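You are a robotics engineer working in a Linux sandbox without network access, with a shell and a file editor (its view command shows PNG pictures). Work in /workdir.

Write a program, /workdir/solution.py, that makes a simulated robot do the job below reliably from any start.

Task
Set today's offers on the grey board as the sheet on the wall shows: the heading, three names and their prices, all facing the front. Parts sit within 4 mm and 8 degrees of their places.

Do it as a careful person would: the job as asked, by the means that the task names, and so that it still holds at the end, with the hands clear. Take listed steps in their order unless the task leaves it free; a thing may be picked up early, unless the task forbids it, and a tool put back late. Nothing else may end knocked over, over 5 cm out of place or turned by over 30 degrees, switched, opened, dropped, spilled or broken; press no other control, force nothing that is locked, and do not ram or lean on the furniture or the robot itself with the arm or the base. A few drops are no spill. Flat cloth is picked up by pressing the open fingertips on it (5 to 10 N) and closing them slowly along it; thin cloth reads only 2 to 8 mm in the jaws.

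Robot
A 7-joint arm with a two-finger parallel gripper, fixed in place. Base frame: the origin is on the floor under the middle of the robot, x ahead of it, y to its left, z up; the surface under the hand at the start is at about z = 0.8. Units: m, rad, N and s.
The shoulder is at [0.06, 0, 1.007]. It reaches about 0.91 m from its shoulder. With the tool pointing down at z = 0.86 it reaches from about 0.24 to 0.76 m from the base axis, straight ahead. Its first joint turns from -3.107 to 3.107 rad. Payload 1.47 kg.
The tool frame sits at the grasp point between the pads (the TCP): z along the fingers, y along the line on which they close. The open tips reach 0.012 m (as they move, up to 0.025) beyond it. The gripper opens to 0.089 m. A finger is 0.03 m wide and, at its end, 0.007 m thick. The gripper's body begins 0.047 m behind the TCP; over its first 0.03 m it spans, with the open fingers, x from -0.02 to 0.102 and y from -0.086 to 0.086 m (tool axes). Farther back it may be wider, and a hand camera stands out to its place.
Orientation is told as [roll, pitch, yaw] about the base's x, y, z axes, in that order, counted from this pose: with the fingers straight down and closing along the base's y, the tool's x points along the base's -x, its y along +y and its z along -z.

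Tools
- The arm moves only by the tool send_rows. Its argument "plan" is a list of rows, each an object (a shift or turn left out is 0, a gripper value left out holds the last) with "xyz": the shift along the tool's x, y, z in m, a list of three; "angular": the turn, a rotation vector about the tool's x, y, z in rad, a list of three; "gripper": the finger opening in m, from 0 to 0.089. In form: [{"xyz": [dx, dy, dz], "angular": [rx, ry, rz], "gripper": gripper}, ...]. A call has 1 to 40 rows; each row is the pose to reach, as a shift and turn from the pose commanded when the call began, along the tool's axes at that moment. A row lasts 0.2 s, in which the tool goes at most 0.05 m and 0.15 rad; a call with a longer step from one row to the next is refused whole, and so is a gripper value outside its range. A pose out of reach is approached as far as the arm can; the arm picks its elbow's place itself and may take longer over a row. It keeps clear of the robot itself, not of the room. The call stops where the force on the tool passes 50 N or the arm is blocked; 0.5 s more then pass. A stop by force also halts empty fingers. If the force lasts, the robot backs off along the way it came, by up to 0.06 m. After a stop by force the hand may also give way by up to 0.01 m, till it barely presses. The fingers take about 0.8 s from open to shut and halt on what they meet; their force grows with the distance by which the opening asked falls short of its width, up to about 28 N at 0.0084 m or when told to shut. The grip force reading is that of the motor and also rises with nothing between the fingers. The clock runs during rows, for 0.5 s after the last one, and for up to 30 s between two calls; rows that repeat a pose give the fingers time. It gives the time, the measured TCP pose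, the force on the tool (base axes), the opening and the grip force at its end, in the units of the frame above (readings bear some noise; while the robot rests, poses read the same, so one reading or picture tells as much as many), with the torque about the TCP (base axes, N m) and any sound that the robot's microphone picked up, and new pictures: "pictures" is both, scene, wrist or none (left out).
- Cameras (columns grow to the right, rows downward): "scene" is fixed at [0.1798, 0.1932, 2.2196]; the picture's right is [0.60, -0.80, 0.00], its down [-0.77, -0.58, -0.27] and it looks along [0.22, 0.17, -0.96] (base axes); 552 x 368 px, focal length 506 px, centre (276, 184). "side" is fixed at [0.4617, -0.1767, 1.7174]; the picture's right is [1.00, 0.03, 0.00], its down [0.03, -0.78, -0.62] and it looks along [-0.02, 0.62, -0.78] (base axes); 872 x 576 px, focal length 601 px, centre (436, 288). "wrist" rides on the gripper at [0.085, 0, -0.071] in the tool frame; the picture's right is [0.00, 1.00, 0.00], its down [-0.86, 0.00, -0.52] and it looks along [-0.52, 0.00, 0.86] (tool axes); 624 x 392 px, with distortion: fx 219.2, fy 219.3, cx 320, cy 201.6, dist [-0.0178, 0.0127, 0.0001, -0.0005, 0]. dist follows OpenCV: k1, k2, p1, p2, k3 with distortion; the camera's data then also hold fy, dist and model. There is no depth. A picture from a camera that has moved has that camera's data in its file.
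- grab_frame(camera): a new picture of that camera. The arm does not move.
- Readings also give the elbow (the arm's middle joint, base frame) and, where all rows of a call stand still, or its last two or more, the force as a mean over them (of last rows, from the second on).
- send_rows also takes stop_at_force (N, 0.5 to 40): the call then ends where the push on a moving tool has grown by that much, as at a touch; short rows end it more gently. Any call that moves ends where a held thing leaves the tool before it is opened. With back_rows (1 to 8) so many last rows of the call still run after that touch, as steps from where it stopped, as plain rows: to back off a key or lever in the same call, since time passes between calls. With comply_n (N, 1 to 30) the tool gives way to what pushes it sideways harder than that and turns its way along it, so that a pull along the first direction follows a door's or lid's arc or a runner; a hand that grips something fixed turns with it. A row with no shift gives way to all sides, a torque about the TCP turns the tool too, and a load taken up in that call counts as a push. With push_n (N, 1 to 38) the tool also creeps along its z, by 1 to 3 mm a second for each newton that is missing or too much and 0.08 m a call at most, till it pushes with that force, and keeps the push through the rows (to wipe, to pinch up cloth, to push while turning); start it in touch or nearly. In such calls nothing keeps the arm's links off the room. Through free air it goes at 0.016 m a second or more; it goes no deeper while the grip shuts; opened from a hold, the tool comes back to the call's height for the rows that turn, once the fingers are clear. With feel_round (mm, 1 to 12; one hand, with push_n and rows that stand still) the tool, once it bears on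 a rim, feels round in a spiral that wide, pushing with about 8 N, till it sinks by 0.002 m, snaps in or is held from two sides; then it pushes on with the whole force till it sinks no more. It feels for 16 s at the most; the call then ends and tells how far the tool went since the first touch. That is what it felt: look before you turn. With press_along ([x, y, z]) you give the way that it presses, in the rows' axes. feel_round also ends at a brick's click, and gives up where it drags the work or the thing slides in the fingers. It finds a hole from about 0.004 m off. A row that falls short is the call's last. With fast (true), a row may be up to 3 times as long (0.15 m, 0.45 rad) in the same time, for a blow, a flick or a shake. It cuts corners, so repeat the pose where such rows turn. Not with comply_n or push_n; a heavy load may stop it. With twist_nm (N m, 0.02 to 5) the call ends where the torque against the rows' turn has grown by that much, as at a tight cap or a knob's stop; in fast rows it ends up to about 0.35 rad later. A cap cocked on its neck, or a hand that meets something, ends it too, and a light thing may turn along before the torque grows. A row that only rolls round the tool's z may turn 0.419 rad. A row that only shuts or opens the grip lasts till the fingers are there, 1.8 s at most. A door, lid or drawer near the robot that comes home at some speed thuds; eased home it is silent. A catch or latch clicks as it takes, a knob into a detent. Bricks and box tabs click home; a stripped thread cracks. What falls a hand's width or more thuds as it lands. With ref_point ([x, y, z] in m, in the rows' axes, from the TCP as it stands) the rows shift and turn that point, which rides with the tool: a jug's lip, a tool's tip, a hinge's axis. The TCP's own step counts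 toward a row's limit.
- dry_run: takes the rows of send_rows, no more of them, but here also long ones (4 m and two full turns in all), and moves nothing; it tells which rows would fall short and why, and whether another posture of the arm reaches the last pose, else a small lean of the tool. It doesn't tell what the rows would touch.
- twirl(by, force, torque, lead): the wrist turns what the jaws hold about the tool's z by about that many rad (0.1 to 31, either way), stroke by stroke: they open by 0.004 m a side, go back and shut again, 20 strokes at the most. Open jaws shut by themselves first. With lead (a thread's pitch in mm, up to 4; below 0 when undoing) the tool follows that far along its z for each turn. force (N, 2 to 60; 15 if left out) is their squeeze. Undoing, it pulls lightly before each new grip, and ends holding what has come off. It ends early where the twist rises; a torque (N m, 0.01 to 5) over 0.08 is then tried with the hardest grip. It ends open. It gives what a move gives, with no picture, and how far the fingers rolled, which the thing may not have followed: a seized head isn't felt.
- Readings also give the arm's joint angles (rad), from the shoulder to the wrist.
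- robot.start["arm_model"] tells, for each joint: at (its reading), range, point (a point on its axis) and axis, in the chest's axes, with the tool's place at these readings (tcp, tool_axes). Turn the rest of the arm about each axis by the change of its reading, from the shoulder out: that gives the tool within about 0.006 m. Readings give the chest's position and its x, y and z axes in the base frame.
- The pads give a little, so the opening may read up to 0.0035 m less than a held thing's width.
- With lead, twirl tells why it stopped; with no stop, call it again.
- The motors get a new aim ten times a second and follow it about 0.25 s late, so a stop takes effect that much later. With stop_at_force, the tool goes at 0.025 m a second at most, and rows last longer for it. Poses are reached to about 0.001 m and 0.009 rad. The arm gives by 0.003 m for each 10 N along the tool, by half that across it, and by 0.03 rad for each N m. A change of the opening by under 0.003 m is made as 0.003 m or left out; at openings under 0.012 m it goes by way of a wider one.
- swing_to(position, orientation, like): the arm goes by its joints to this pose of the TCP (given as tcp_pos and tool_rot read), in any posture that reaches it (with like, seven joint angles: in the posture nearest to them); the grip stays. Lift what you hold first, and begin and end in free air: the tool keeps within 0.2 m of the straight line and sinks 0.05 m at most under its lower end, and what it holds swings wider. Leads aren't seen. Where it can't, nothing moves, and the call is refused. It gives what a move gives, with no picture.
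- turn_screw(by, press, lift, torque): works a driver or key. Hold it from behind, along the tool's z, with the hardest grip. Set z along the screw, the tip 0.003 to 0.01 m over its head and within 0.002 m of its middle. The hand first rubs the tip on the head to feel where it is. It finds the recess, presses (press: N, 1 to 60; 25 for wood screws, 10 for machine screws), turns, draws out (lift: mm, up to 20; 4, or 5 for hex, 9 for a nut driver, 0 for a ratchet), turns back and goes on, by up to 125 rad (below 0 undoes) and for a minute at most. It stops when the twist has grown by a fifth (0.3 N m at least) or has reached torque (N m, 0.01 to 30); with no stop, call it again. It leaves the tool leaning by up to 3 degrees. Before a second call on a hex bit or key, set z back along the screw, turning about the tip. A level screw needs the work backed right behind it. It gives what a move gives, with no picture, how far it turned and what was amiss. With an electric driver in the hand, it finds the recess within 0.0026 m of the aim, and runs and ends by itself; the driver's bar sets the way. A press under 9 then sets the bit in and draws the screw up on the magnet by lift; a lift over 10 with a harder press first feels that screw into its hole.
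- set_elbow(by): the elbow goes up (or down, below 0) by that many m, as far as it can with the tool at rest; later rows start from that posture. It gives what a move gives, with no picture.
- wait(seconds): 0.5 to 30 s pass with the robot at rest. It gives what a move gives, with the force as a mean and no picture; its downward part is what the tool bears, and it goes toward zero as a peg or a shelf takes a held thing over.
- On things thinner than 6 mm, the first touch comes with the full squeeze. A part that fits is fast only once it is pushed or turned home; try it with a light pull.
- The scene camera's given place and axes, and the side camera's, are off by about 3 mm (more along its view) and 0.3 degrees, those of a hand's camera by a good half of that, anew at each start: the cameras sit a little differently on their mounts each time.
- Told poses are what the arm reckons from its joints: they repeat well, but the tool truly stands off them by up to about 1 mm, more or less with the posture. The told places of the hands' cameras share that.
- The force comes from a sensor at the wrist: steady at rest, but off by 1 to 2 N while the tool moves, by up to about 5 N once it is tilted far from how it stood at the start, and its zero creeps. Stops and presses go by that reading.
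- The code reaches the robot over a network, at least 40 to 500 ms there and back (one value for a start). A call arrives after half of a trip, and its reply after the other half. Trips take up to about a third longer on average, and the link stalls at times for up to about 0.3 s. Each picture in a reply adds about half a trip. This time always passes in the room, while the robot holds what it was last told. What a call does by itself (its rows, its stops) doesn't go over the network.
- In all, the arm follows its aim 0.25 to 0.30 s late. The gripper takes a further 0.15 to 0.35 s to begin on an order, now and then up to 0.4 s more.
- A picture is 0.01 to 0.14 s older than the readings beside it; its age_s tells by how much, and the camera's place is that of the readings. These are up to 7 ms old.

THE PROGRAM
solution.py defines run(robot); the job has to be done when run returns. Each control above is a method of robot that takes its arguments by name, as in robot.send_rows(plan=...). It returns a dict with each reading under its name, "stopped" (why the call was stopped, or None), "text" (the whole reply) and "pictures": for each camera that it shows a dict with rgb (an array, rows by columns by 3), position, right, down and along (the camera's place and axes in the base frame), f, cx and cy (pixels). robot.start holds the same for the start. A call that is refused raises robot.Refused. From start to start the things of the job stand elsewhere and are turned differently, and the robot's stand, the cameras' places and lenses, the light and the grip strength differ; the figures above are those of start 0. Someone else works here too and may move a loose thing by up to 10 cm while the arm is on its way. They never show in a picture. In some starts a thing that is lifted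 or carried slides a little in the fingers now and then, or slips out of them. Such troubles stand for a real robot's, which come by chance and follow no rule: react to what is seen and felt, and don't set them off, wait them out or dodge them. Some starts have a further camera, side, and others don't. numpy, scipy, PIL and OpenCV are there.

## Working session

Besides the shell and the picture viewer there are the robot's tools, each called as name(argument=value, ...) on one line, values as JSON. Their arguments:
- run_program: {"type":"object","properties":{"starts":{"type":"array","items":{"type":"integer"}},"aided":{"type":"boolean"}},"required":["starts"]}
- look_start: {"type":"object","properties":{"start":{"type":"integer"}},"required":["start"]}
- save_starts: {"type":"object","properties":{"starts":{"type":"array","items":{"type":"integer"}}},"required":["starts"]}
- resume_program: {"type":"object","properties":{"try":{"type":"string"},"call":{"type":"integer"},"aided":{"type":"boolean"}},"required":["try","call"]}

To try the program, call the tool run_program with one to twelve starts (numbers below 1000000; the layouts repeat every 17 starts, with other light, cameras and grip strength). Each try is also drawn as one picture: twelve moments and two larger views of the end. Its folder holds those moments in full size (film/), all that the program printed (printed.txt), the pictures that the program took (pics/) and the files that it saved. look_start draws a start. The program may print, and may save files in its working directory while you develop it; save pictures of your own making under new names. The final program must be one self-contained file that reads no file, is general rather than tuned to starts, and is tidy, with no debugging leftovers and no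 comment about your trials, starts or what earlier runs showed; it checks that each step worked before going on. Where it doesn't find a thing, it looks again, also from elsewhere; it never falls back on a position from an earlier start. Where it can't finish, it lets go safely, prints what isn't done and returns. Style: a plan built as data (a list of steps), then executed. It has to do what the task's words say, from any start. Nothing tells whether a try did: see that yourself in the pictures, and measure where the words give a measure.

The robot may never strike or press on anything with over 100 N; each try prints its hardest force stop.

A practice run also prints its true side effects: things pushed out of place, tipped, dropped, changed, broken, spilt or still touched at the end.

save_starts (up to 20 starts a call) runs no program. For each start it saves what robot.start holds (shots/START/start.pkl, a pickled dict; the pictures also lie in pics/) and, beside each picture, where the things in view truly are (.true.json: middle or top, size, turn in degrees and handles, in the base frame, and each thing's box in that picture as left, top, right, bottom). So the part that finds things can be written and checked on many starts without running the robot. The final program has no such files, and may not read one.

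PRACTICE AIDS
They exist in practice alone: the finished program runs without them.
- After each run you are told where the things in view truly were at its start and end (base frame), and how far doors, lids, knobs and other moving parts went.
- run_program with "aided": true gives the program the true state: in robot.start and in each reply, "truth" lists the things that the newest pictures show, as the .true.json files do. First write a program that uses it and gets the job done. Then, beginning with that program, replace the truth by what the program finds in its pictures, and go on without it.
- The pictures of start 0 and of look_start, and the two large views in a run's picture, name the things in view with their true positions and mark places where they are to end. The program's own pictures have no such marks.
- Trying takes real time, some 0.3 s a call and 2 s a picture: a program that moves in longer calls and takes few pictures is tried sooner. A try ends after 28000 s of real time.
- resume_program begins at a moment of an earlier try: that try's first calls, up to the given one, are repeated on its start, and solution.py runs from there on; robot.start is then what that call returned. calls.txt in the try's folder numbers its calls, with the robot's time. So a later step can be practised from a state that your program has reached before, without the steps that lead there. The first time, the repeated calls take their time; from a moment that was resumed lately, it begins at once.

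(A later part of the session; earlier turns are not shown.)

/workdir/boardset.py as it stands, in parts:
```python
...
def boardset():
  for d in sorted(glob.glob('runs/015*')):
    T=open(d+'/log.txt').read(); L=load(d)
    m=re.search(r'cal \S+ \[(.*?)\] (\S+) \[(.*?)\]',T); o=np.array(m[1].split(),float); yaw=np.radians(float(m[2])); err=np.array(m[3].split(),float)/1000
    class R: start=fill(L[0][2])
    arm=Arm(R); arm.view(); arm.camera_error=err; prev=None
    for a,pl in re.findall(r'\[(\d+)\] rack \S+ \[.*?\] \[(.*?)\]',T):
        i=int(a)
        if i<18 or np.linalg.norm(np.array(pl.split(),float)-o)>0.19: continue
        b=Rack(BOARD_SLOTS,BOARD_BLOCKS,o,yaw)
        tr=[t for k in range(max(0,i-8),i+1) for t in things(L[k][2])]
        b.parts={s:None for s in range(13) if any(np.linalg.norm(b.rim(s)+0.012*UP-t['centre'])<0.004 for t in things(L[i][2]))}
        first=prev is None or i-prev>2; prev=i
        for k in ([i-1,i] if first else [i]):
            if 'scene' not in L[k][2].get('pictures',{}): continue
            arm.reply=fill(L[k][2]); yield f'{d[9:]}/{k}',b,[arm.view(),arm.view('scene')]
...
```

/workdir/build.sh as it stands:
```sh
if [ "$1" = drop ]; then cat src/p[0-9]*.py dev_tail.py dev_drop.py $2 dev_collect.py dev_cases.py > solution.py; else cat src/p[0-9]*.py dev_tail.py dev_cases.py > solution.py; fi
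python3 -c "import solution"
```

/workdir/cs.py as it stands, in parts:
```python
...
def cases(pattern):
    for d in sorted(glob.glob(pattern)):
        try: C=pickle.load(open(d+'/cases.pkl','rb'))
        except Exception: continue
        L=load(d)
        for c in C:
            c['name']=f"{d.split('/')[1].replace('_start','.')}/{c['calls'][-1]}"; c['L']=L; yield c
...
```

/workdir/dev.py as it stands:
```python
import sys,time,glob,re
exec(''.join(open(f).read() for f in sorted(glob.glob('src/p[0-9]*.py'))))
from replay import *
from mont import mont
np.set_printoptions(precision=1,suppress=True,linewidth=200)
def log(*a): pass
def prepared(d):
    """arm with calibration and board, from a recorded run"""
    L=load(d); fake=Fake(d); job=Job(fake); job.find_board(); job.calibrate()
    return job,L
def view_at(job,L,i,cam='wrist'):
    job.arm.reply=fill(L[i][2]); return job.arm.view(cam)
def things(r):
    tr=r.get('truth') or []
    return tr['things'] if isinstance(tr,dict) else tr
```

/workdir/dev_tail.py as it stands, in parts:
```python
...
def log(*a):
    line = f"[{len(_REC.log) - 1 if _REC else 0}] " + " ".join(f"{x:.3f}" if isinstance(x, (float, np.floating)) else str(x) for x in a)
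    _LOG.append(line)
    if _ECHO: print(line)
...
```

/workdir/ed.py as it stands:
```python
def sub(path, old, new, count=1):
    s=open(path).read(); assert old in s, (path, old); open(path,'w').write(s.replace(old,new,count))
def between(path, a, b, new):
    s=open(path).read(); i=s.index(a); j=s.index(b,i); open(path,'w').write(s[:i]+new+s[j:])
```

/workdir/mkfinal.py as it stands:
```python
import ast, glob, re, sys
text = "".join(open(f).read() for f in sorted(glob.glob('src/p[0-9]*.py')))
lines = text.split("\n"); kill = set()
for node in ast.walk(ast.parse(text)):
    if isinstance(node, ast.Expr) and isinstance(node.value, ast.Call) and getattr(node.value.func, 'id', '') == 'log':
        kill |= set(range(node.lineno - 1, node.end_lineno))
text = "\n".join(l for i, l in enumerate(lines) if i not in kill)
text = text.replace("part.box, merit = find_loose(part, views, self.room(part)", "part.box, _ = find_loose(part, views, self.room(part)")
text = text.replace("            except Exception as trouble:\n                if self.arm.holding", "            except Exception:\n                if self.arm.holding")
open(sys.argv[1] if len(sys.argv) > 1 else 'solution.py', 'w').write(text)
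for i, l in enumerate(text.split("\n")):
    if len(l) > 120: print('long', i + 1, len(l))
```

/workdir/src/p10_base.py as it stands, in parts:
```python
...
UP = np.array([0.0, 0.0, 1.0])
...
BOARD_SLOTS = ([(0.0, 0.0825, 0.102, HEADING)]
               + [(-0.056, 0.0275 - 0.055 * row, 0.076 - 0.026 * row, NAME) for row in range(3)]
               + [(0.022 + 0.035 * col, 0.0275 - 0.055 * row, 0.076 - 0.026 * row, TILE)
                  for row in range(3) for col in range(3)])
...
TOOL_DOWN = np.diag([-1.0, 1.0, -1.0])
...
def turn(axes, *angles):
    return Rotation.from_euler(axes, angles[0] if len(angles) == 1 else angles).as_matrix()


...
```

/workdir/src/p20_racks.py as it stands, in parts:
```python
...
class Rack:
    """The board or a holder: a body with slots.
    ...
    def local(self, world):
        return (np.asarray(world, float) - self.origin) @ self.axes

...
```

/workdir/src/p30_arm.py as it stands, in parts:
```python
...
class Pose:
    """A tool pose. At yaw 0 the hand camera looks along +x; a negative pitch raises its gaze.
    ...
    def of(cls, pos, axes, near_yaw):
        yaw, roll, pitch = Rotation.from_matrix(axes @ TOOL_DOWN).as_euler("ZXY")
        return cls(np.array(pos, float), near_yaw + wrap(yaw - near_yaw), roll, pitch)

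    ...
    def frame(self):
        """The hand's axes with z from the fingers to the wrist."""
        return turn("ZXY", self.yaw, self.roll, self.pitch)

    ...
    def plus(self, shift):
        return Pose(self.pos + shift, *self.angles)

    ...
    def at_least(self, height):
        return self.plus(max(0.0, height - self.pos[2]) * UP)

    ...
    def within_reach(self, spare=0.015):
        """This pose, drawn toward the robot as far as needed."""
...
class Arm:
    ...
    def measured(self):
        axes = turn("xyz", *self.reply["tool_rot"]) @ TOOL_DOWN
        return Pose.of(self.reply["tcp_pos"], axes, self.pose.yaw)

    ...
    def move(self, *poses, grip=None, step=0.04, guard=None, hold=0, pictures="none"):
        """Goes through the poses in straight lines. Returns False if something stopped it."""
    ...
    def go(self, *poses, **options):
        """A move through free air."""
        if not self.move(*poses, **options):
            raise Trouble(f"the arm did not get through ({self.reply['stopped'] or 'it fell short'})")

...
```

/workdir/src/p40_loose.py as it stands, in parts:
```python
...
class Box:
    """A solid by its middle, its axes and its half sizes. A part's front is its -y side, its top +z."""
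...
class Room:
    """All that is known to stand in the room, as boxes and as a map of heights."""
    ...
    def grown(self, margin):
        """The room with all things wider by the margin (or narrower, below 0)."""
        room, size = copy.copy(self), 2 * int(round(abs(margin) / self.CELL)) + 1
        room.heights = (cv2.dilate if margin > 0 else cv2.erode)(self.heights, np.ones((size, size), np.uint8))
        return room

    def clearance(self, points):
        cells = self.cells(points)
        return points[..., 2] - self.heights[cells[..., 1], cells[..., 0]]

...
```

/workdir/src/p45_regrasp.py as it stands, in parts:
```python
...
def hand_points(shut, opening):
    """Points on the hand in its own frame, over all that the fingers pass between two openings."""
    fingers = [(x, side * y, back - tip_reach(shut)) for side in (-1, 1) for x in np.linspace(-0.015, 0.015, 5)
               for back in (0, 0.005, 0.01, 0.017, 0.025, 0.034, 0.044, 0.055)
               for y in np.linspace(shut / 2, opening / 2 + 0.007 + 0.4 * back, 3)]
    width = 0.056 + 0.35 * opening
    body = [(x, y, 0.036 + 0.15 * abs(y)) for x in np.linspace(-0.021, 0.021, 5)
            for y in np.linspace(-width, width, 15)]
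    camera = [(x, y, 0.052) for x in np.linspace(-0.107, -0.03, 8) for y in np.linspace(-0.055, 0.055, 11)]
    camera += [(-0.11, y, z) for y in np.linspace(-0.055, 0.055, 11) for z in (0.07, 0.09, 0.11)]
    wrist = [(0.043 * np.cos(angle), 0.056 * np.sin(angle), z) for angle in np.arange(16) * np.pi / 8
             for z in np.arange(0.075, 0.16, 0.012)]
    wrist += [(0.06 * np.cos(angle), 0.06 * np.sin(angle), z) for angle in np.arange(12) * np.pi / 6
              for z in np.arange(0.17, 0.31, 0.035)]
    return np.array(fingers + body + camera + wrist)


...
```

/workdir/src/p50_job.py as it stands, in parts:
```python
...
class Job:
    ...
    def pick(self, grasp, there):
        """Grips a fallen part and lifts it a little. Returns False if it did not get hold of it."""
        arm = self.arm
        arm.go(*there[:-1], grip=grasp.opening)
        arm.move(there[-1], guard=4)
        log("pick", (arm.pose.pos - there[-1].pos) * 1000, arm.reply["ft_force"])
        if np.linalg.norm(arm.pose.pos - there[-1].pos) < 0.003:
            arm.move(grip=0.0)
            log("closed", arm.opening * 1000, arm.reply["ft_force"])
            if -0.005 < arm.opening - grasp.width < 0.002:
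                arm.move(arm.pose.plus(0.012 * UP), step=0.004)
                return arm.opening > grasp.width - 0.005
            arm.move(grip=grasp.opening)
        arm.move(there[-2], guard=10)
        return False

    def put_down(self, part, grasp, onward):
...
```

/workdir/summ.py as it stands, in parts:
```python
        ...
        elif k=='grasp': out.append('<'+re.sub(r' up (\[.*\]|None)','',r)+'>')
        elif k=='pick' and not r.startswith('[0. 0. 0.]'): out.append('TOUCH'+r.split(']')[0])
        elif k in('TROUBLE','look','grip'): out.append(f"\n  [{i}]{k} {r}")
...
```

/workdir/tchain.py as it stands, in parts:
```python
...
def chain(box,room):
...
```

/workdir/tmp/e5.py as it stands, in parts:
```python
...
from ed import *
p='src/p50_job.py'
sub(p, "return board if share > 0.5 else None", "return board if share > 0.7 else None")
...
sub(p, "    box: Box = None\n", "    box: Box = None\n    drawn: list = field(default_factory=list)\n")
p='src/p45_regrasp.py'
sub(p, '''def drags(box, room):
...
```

```bash
cd /workdir && cat tchain.py; cat cs.py; ls tmp | head -40; nproc
```

```text
from cs import *
def desc(g): return f"w{g.width*1000:.0f}m{g.margin*1000:.0f} r{np.degrees(g.pose.roll):.0f} p{np.degrees(g.pose.pitch):.0f} c{cramp(g.pose.pos,g.pose.frame[:,2]):.1f}"
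def chain(box,room):
    t=time.time(); s=f"{np.round(room.board.local(box.centre)*1000).astype(int)} up{np.round(box.axes[2],1)}:"
    for n in range(6):
        for g in islice(grasps(box,True,room),60):
            put=None if g.up is None else next(resting_poses(g,room),None)
            if g.up is None or put: break
        else: s+=' STUCK'; break
        s+=' | '+desc(g)
        if g.up is None: s+=' done'; break
        box=g.part_at(put)
        s+=f" >p{np.degrees(put.pitch):.0f} y{np.degrees(put.yaw-room.board.yaw):.0f} c{cramp(put.pos,put.frame[:,2]):.1f}"
    return s+f' {time.time()-t:.0f}s'
if __name__=='__main__':
  for c in cases(sys.argv[1]):
    if c['name'].split('/')[1] in sys.argv[2:]:
        views,room,part,truth=build(c); part.box=Box(*c['prior']) if c['prior'] else None
        box,m=find_loose(part,views,room,c['around'],c['radius']); box,_=facing(part,box,views,room)
        print(c['name'],chain(box,room),flush=True)
        if c['name'].endswith('.16/130'):
            for L in (NAME,HEADING):
                print(chain(Box(room.board.world([0,-0.16,0.004]),room.board.axes@turn('x',np.pi/2),np.array([L,THICK,HEIGHT])/2),room))
from dev import *
import pickle
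from tloc import overlay
def cases(pattern):
    for d in sorted(glob.glob(pattern)):
        try: C=pickle.load(open(d+'/cases.pkl','rb'))
        except Exception: continue
        L=load(d)
        for c in C:
            c['name']=f"{d.split('/')[1].replace('_start','.')}/{c['calls'][-1]}"; c['L']=L; yield c
def build(c):
    views=[]
    for i,g in zip(c['calls'],c['geo']):
        v=View(fill(c['L'][i][2])['pictures']['wrist']); v.__dict__.update(g); views.append(v)
    board=Rack(**c['board']); holders=[Rack(**h) for h in c['holders']]
    board.slots=BOARD_SLOTS
    room=Room(Rack(**c.get('counter',c['board'])),c['wall'],[board]+holders,[Box(*b) for b in c['loose']])
    part=Part(c['length'],c['face'],None,0)
    known=[r.rim(s)+0.012*UP for r in [board]+holders for s in r.parts]+[b[0] for b in c['loose']]
    truth=None
    for i in c['calls']:
        for t in things(c['L'][i][2]):
            if abs(max(t['size'])-max(part.length,HEIGHT))<0.003 and min(np.linalg.norm(k-t['centre']) for k in known)>0.007: truth=t
    return views,room,part,truth
a.png
all_scene_0.png
all_scene_1.png
all_side_0.png
all_side_1.png
all_wrist_0.png
all_wrist_1.png
b.png
boardset.pkl
cases.pkl
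collect_solution.py
e1.py
e2.py
e3.py
e4.py
e5.py
found.pkl
found0.pkl
found1.pkl
hand.pkl
o1.txt
o2.txt
src_before_c5
src_ctx3
stuck.pkl
2
```

```bash
cd /workdir && cp -r src tmp/src_before_c6 && cat dev.py && cat > tchain2.py <<'E'
from tchain import *
import tchain
seen=set(); out=[]
for c in cases('runs/01[67]_*'):
    if not c['prior']: continue
    box=Box(*c['prior']); key=(c['name'].split('/')[0],)+tuple(np.round(box.centre*100).astype(int))
    if key in seen: continue
    seen.add(key)
    board=Rack(**c['board']); holders=[Rack(**h) for h in c['holders']]; board.slots=BOARD_SLOTS
    room=Room(Rack(**c.get('counter',c['board'])),c['wall'],[board]+holders,[Box(*b) for b in c['loose']]); room.board=board
    if abs(board.local(box.centre)[0])<0.012 and abs(board.local(box.centre)[1]+0.165)<0.006: continue
    out.append((c['name'],box,room))
for n,box,room in out[::2]: print(n,chain(box,room),flush=True)
E
(timeout 560 python3 tchain2.py > tmp/ch_old.txt 2>&1 &) ; sleep 8; python3 - <<'E'
from ed import sub
sub('src/p45_regrasp.py','''    body = [(x, y, 0.036 + 0.15 * abs(y)) for x in np.linspace(-0.021, 0.021, 5)
            for y in np.linspace(-width, width, 15)]
''','''    body = [(x, y, 0.036 + 0.15 * abs(y)) for x in np.linspace(-0.021, 0.021, 5)
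            for y in np.linspace(-width, width, 15)]
    body += [(0.026, y, z) for y in np.linspace(-width, width, 9) for z in (0.054, 0.064)]
''')
sub('src/p45_regrasp.py','''    wrist += [(0.06 * np.cos(angle), 0.06 * np.sin(angle), z) for angle in np.arange(12)''','''    wrist += [(0.061, y, z) for y in np.linspace(-0.024, 0.024, 5) for z in (0.094, 0.104, 0.114)]
    wrist += [(0.06 * np.cos(angle), 0.06 * np.sin(angle), z) for angle in np.arange(12)''')
E
sh build.sh; timeout 550 python3 tchain2.py > tmp/ch_new.txt 2>&1; wc -l tmp/ch_*.txt; diff <(sed 's/ [0-9]*s$//' tmp/ch_old.txt) <(sed 's/ [0-9]*s$//' tmp/ch_new.txt) | cut -c1-260; grep -c STUCK tmp/ch_old.txt tmp/ch_new.txt
```

```text
import sys,time,glob,re
exec(''.join(open(f).read() for f in sorted(glob.glob('src/p[0-9]*.py'))))
from replay import *
from mont import mont
np.set_printoptions(precision=1,suppress=True,linewidth=200)
def log(*a): pass
def prepared(d):
    """arm with calibration and board, from a recorded run"""
    L=load(d); fake=Fake(d); job=Job(fake); job.find_board(); job.calibrate()
    return job,L
def view_at(job,L,i,cam='wrist'):
    job.arm.reply=fill(L[i][2]); return job.arm.view(cam)
def things(r):
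    tr=r.get('truth') or []
    return tr['things'] if isinstance(tr,dict) else tr
  27 tmp/ch_new.txt
  27 tmp/ch_old.txt
  54 total
5c5
< 016.15/117 [ -9 164  57] up[ 1.   0.1 -0.1]: | w8m4 r-6 p36 c0.0 >p30 y-179 c0.0 | w8m4 r0 p-45 c0.0 >p45 y1 c0.0 | w8m4 r0 p0 c0.0 done
---
> 016.15/117 [ -9 164  57] up[ 1.   0.1 -0.1]: | w8m4 r-6 p29 c0.0 >p23 y-179 c0.0 | w8m4 r0 p-45 c0.0 >p45 y1 c0.0 | w8m4 r0 p0 c0.0 done
16c16
< 016.6/128 [162 114   4] up[ 0. -1.  0.]: | w48m4 r0 p37 c0.0 >p37 y30 c0.0 | w30m1 r-0 p45 c0.0 >p-45 y-180 c0.0 | w8m4 r0 p0 c0.3 done
---
> 016.6/128 [162 114   4] up[ 0. -1.  0.]: STUCK
21,22c21,22
< 017.16/172 [261  82  22] up[-0. -1. -0.]: | w30m1 r0 p53 c0.0 >p-37 y-210 c0.0 | w8m4 r0 p0 c0.0 done
< 017.16/236 [  94 -165    4] up[ 0. -1.  0.]: | w30m4 r-0 p52 c0.0 >p-38 y-210 c0.0 | w8m4 r-0 p0 c0.0 done
---
> 017.16/172 [261  82  22] up[-0. -1. -0.]: | w30m4 r-0 p-0 c0.0 >p-0 y-180 c0.0 | w30m4 r0 p52 c0.0 >p-37 y-210 c0.0 | w8m4 r0 p0 c0.0 done
> 017.16/236 [  94 -165    4] up[ 0. -1.  0.]: | w30m4 r0 p0 c0.0 >p-0 y-180 c0.0 | w30m4 r-0 p53 c0.0 >p-38 y-210 c0.0 | w8m4 r-0 p0 c0.0 done
tmp/ch_old.txt:2
tmp/ch_new.txt:3
```

```bash
cd /workdir && sed -i 's/body += \[(0.026, y, z)/body += [(0.021, y, z)/' src/p45_regrasp.py && timeout 550 python3 tchain2.py > tmp/ch_new.txt 2>&1; diff <(sed 's/ [0-9]*s$//' tmp/ch_old.txt) <(sed 's/ [0-9]*s$//' tmp/ch_new.txt) | grep '^>' | cut -c1-200; grep STUCK tmp/ch_new.txt
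```

```text
> 016.15/117 [ -9 164  57] up[ 1.   0.1 -0.1]: | w8m4 r-6 p29 c0.0 >p23 y-179 c0.0 | w8m4 r0 p-45 c0.0 >p45 y1 c0.0 | w8m4 r0 p0 c0.0 done
> 016.6/128 [162 114   4] up[ 0. -1.  0.]: STUCK
> 017.16/172 [261  82  22] up[-0. -1. -0.]: | w30m4 r-0 p-0 c0.0 >p-0 y-180 c0.0 | w30m4 r0 p52 c0.0 >p-37 y-210 c0.0 | w8m4 r0 p0 c0.0 done
> 017.16/236 [  94 -165    4] up[ 0. -1.  0.]: | w30m4 r0 p0 c0.0 >p-0 y-180 c0.0 | w30m4 r-0 p53 c0.0 >p-38 y-210 c0.0 | w8m4 r-0 p0 c0.0 done
016.6/82 [147  34   4] up[-0.  1. -0.]: STUCK 1s
016.6/128 [162 114   4] up[ 0. -1.  0.]: STUCK 20s
017.9/47 [-259 -188   13] up[-0.   0.9 -0.5]: STUCK 0s
```

```bash
cd /workdir && cat > tcarve.py <<'E'
from cs import *
xs=np.arange(0.02,0.075,0.004); zs=np.arange(0.04,0.17,0.008); ys=np.arange(-0.04,0.041,0.004)
P=np.array([[[(x,y,z) for y in ys] for x in xs] for z in zs])
free=np.zeros(P.shape[:3],int); touches=[]
last={}
for c in cases('runs/01[3-7]_*'):
    last.setdefault(c['name'].split('/')[0],[]).append(c)
for name,C in last.items():
    d='runs/'+name.replace('.','_start')
    for l in open(d+'/log.txt'):
        m=re.match(r'\[(\d+)\] (pick|put) (.*)',l)
        if not m: continue
        i=int(m[1]); prev=[c for c in C if c['calls'][-1]<i]
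        if not prev: continue
        c=prev[-1]; r=c['L'][i][2]
        board=Rack(**c['board']); holders=[Rack(**h) for h in c['holders']]; board.slots=BOARD_SLOTS
        room=Room(Rack(**c.get('counter',c['board'])),c['wall'],[board]+holders)
        pose=Pose.of(r['tcp_pos'],turn('xyz',*r['tool_rot'])@TOOL_DOWN,0)
        inside=room.grown(-0.001).clearance(pose.pos+P@pose.frame.T)<-0.001
        if m[2]=='pick' and not m[3].startswith('[0. 0. 0.]'): touches.append((name,i,inside))
        else: free+=inside
print('carved (number of y columns known free), rows z, columns x',np.round(xs*1000).astype(int))
for k,z in enumerate(zs): print(int(round(z*1000)),(free[k]>0).sum(1))
for name,i,ins in touches:
    Q=P[ins&(free==0)]
    if len(Q): 
        Q=Q[np.argsort(Q[:,0])][:4]; print(name,i,np.round(Q*1000).astype(int).tolist())
E
python3 tcarve.py
```

```text
carved (number of y columns known free), rows z, columns x [20 24 28 32 36 40 44 48 52 56 60 64 68 72]
40 [ 0  0  1  1  1  7 18 18 18 18 19 19 21 21]
48 [ 0  0  2  3  7  7  7  7 18 17 17 16 16 21]
56 [ 0  0  5  5  4  7  7  7  6  6  6 16 16 16]
64 [ 0  0  0  2  2  2  4  4  6  6  6  6  8 17]
72 [0 0 0 0 0 2 3 3 3 3 6 7 7 8]
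80 [ 0  0  0  0  0  0  0  0  3  3  4  5  7 10]
88 [0 0 0 0 0 0 0 0 0 1 2 4 6 8]
96 [0 0 0 0 0 0 0 0 2 2 2 5 5 7]
104 [0 0 0 0 0 0 1 2 3 3 3 4 4 6]
112 [ 0  0  0  0  0  0  2  3  4  4  5  7  9 12]
120 [ 0  0  0  0  0  0  0  2  6  9 10 13 15 18]
128 [ 0  0  0  0  1  3  4  4  4  4  4 19 19 19]
136 [ 0  0  0  0  4  4  4  4  4  3  3  4 14 15]
144 [0 0 0 0 0 0 4 3 3 3 3 3 3 6]
152 [0 0 0 0 0 0 0 3 3 3 3 2 2 2]
160 [0 0 0 0 0 0 0 0 0 2 1 2 2 2]
168 [0 0 0 0 0 0 0 0 0 0 2 2 1 1]
013.2 61 [[56, 4, 72], [56, 4, 80], [56, 8, 80], [60, 4, 64]]
015.16 204 [[40, 16, 56], [40, 20, 64], [40, 16, 64], [44, 12, 56]]
015.16 569 [[56, -20, 48], [56, -40, 48], [56, -40, 56], [56, -36, 56]]
015.16 603 [[52, -4, 112], [52, -8, 112], [56, -20, 48], [56, -40, 48]]
016.6 148 [[36, 0, 72], [36, 4, 72], [36, 8, 72], [36, -4, 72]]
017.16 241 [[64, -40, 48], [64, -20, 48], [64, 4, 96], [64, 0, 96]]
017.16 252 [[60, -40, 40], [64, -40, 40], [64, -40, 48], [64, -36, 48]]
017.16 264 [[60, 4, 96], [64, -40, 48], [64, 0, 96], [64, -20, 48]]
017.16 277 [[56, -16, 40], [60, -40, 40], [60, 0, 96], [60, 4, 96]]
017.16 382 [[24, -32, 56], [24, -28, 56], [24, -40, 56], [24, -36, 56]]
```

```bash
cd /workdir && python3 - <<'E'
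from ed import sub
p='src/p45_regrasp.py'
sub(p,"body += [(0.021, y, z)","body += [(0.024, y, z)")
sub(p,"for y in np.linspace(-0.024, 0.024, 5) for z in (0.094, 0.104, 0.114)]","for y in (-0.007, 0.0, 0.007) for z in (0.092, 0.1)]")
p='src/p50_job.py'
sub(p,'''        arm.go(*there[:-1], grip=grasp.opening)
        arm.move(there[-1], guard=4)
''','''        arm.go(*there[:-2], there[-2].plus(0.03 * UP).within_reach(0.002), grip=grasp.opening)
        arm.move(*there[-2:], guard=4)
''')
sub(p,'''        arm.move(there[-2], guard=10)
        return False
''','''        arm.move(there[-2].at_least(arm.pose.pos[2]), guard=10)
        return False
''')
E
timeout 550 python3 tchain2.py > tmp/ch_new.txt 2>&1; diff <(sed 's/ [0-9]*s$//' tmp/ch_old.txt) <(sed 's/ [0-9]*s$//' tmp/ch_new.txt) | grep '^>' | cut -c1-200; grep STUCK tmp/ch_new.txt
```

```text
> 016.15/117 [ -9 164  57] up[ 1.   0.1 -0.1]: | w8m4 r-6 p29 c0.0 >p23 y-179 c0.0 | w8m4 r0 p-45 c0.0 >p45 y1 c0.0 | w8m4 r0 p0 c0.0 done
> 017.16/236 [  94 -165    4] up[ 0. -1.  0.]: | w30m4 r0 p0 c0.0 >p-0 y-180 c0.0 | w30m4 r-0 p53 c0.0 >p-38 y-210 c0.0 | w8m4 r-0 p0 c0.0 done
016.6/82 [147  34   4] up[-0.  1. -0.]: STUCK 1s
017.9/47 [-259 -188   13] up[-0.   0.9 -0.5]: STUCK 0s
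```

```bash
cd /workdir && python3 mkfinal.py && python3 -c "import solution" && wc solution.py && cat > unused.py <<'E'
import ast,re,collections
src=open('solution.py').read(); t=ast.parse(src)
loads=collections.Counter(n.id for n in ast.walk(t) if isinstance(n,ast.Name) and isinstance(n.ctx,ast.Load))
attrs=collections.Counter(n.attr for n in ast.walk(t) if isinstance(n,ast.Attribute) and isinstance(n.ctx,ast.Load))
for n in ast.walk(t):
    if isinstance(n,(ast.Import,ast.ImportFrom)):
        for a in n.names:
            if not loads[a.asname or a.name]: print('import',a.name)
    if isinstance(n,(ast.FunctionDef,ast.ClassDef)) and not loads[n.name] and not attrs[n.name] and not n.name.startswith('__'): print('def',n.name)
    if isinstance(n,ast.FunctionDef):
        st={m.id for m in ast.walk(n) if isinstance(m,ast.Name) and isinstance(m.ctx,ast.Store)}|{a.arg for a in n.args.args}|{h.name for h in ast.walk(n) if isinstance(h,ast.ExceptHandler) and h.name}
        ld={m.id for m in ast.walk(n) if isinstance(m,ast.Name) and isinstance(m.ctx,ast.Load)}
        if st-ld-{'_','self'}: print('local',n.name,st-ld-{'_','self'})
    if isinstance(n,ast.Attribute) and isinstance(n.ctx,ast.Store) and not attrs[n.attr]: print('attr',n.attr)
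for n in t.body:
    if isinstance(n,ast.Assign):
        for m in ast.walk(n):
            if isinstance(m,ast.Name) and isinstance(m.ctx,ast.Store) and not loads[m.id]: print('global',m.id)
import builtins
defined={n.id for n in ast.walk(t) if isinstance(n,ast.Name) and isinstance(n.ctx,ast.Store)}|{a.arg for n in ast.walk(t) if isinstance(n,ast.arguments) for a in n.args+n.kwonlyargs+[x for x in (n.vararg,n.kwarg) if x]}|{n.name for n in ast.walk(t) if isinstance(n,(ast.FunctionDef,ast.ClassDef,ast.ExceptHandler))}|{a.asname or a.name for n in ast.walk(t) if isinstance(n,(ast.Import,ast.ImportFrom)) for a in n.names}
print('undefined',set(loads)-defined-set(dir(builtins)))
E
python3 unused.py; grep -nE "log\(|truth|open\(|print\(|pickle|_trace|describe" solution.py
```

```text
 1811 10942 92020 solution.py
def run
undefined set()
192:            light = np.log(rgb.mean(2) + 0.03)
883:    gaps = np.array([distance_to(edges) for edges in edge_directions(np.log(view.rgb + 0.08))])
913:        seen, known = edge_directions(np.log(view.rgb + 0.08)), edge_directions(shades[label])
983:    hints = np.exp(np.mean([np.log(each.hint(places) + 0.02) for each in clues], 0)) ** 5
1798:        print(f"Not done: {step.what} ({trouble}).")
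1809:        print("Not done: the offers are not set.")
```

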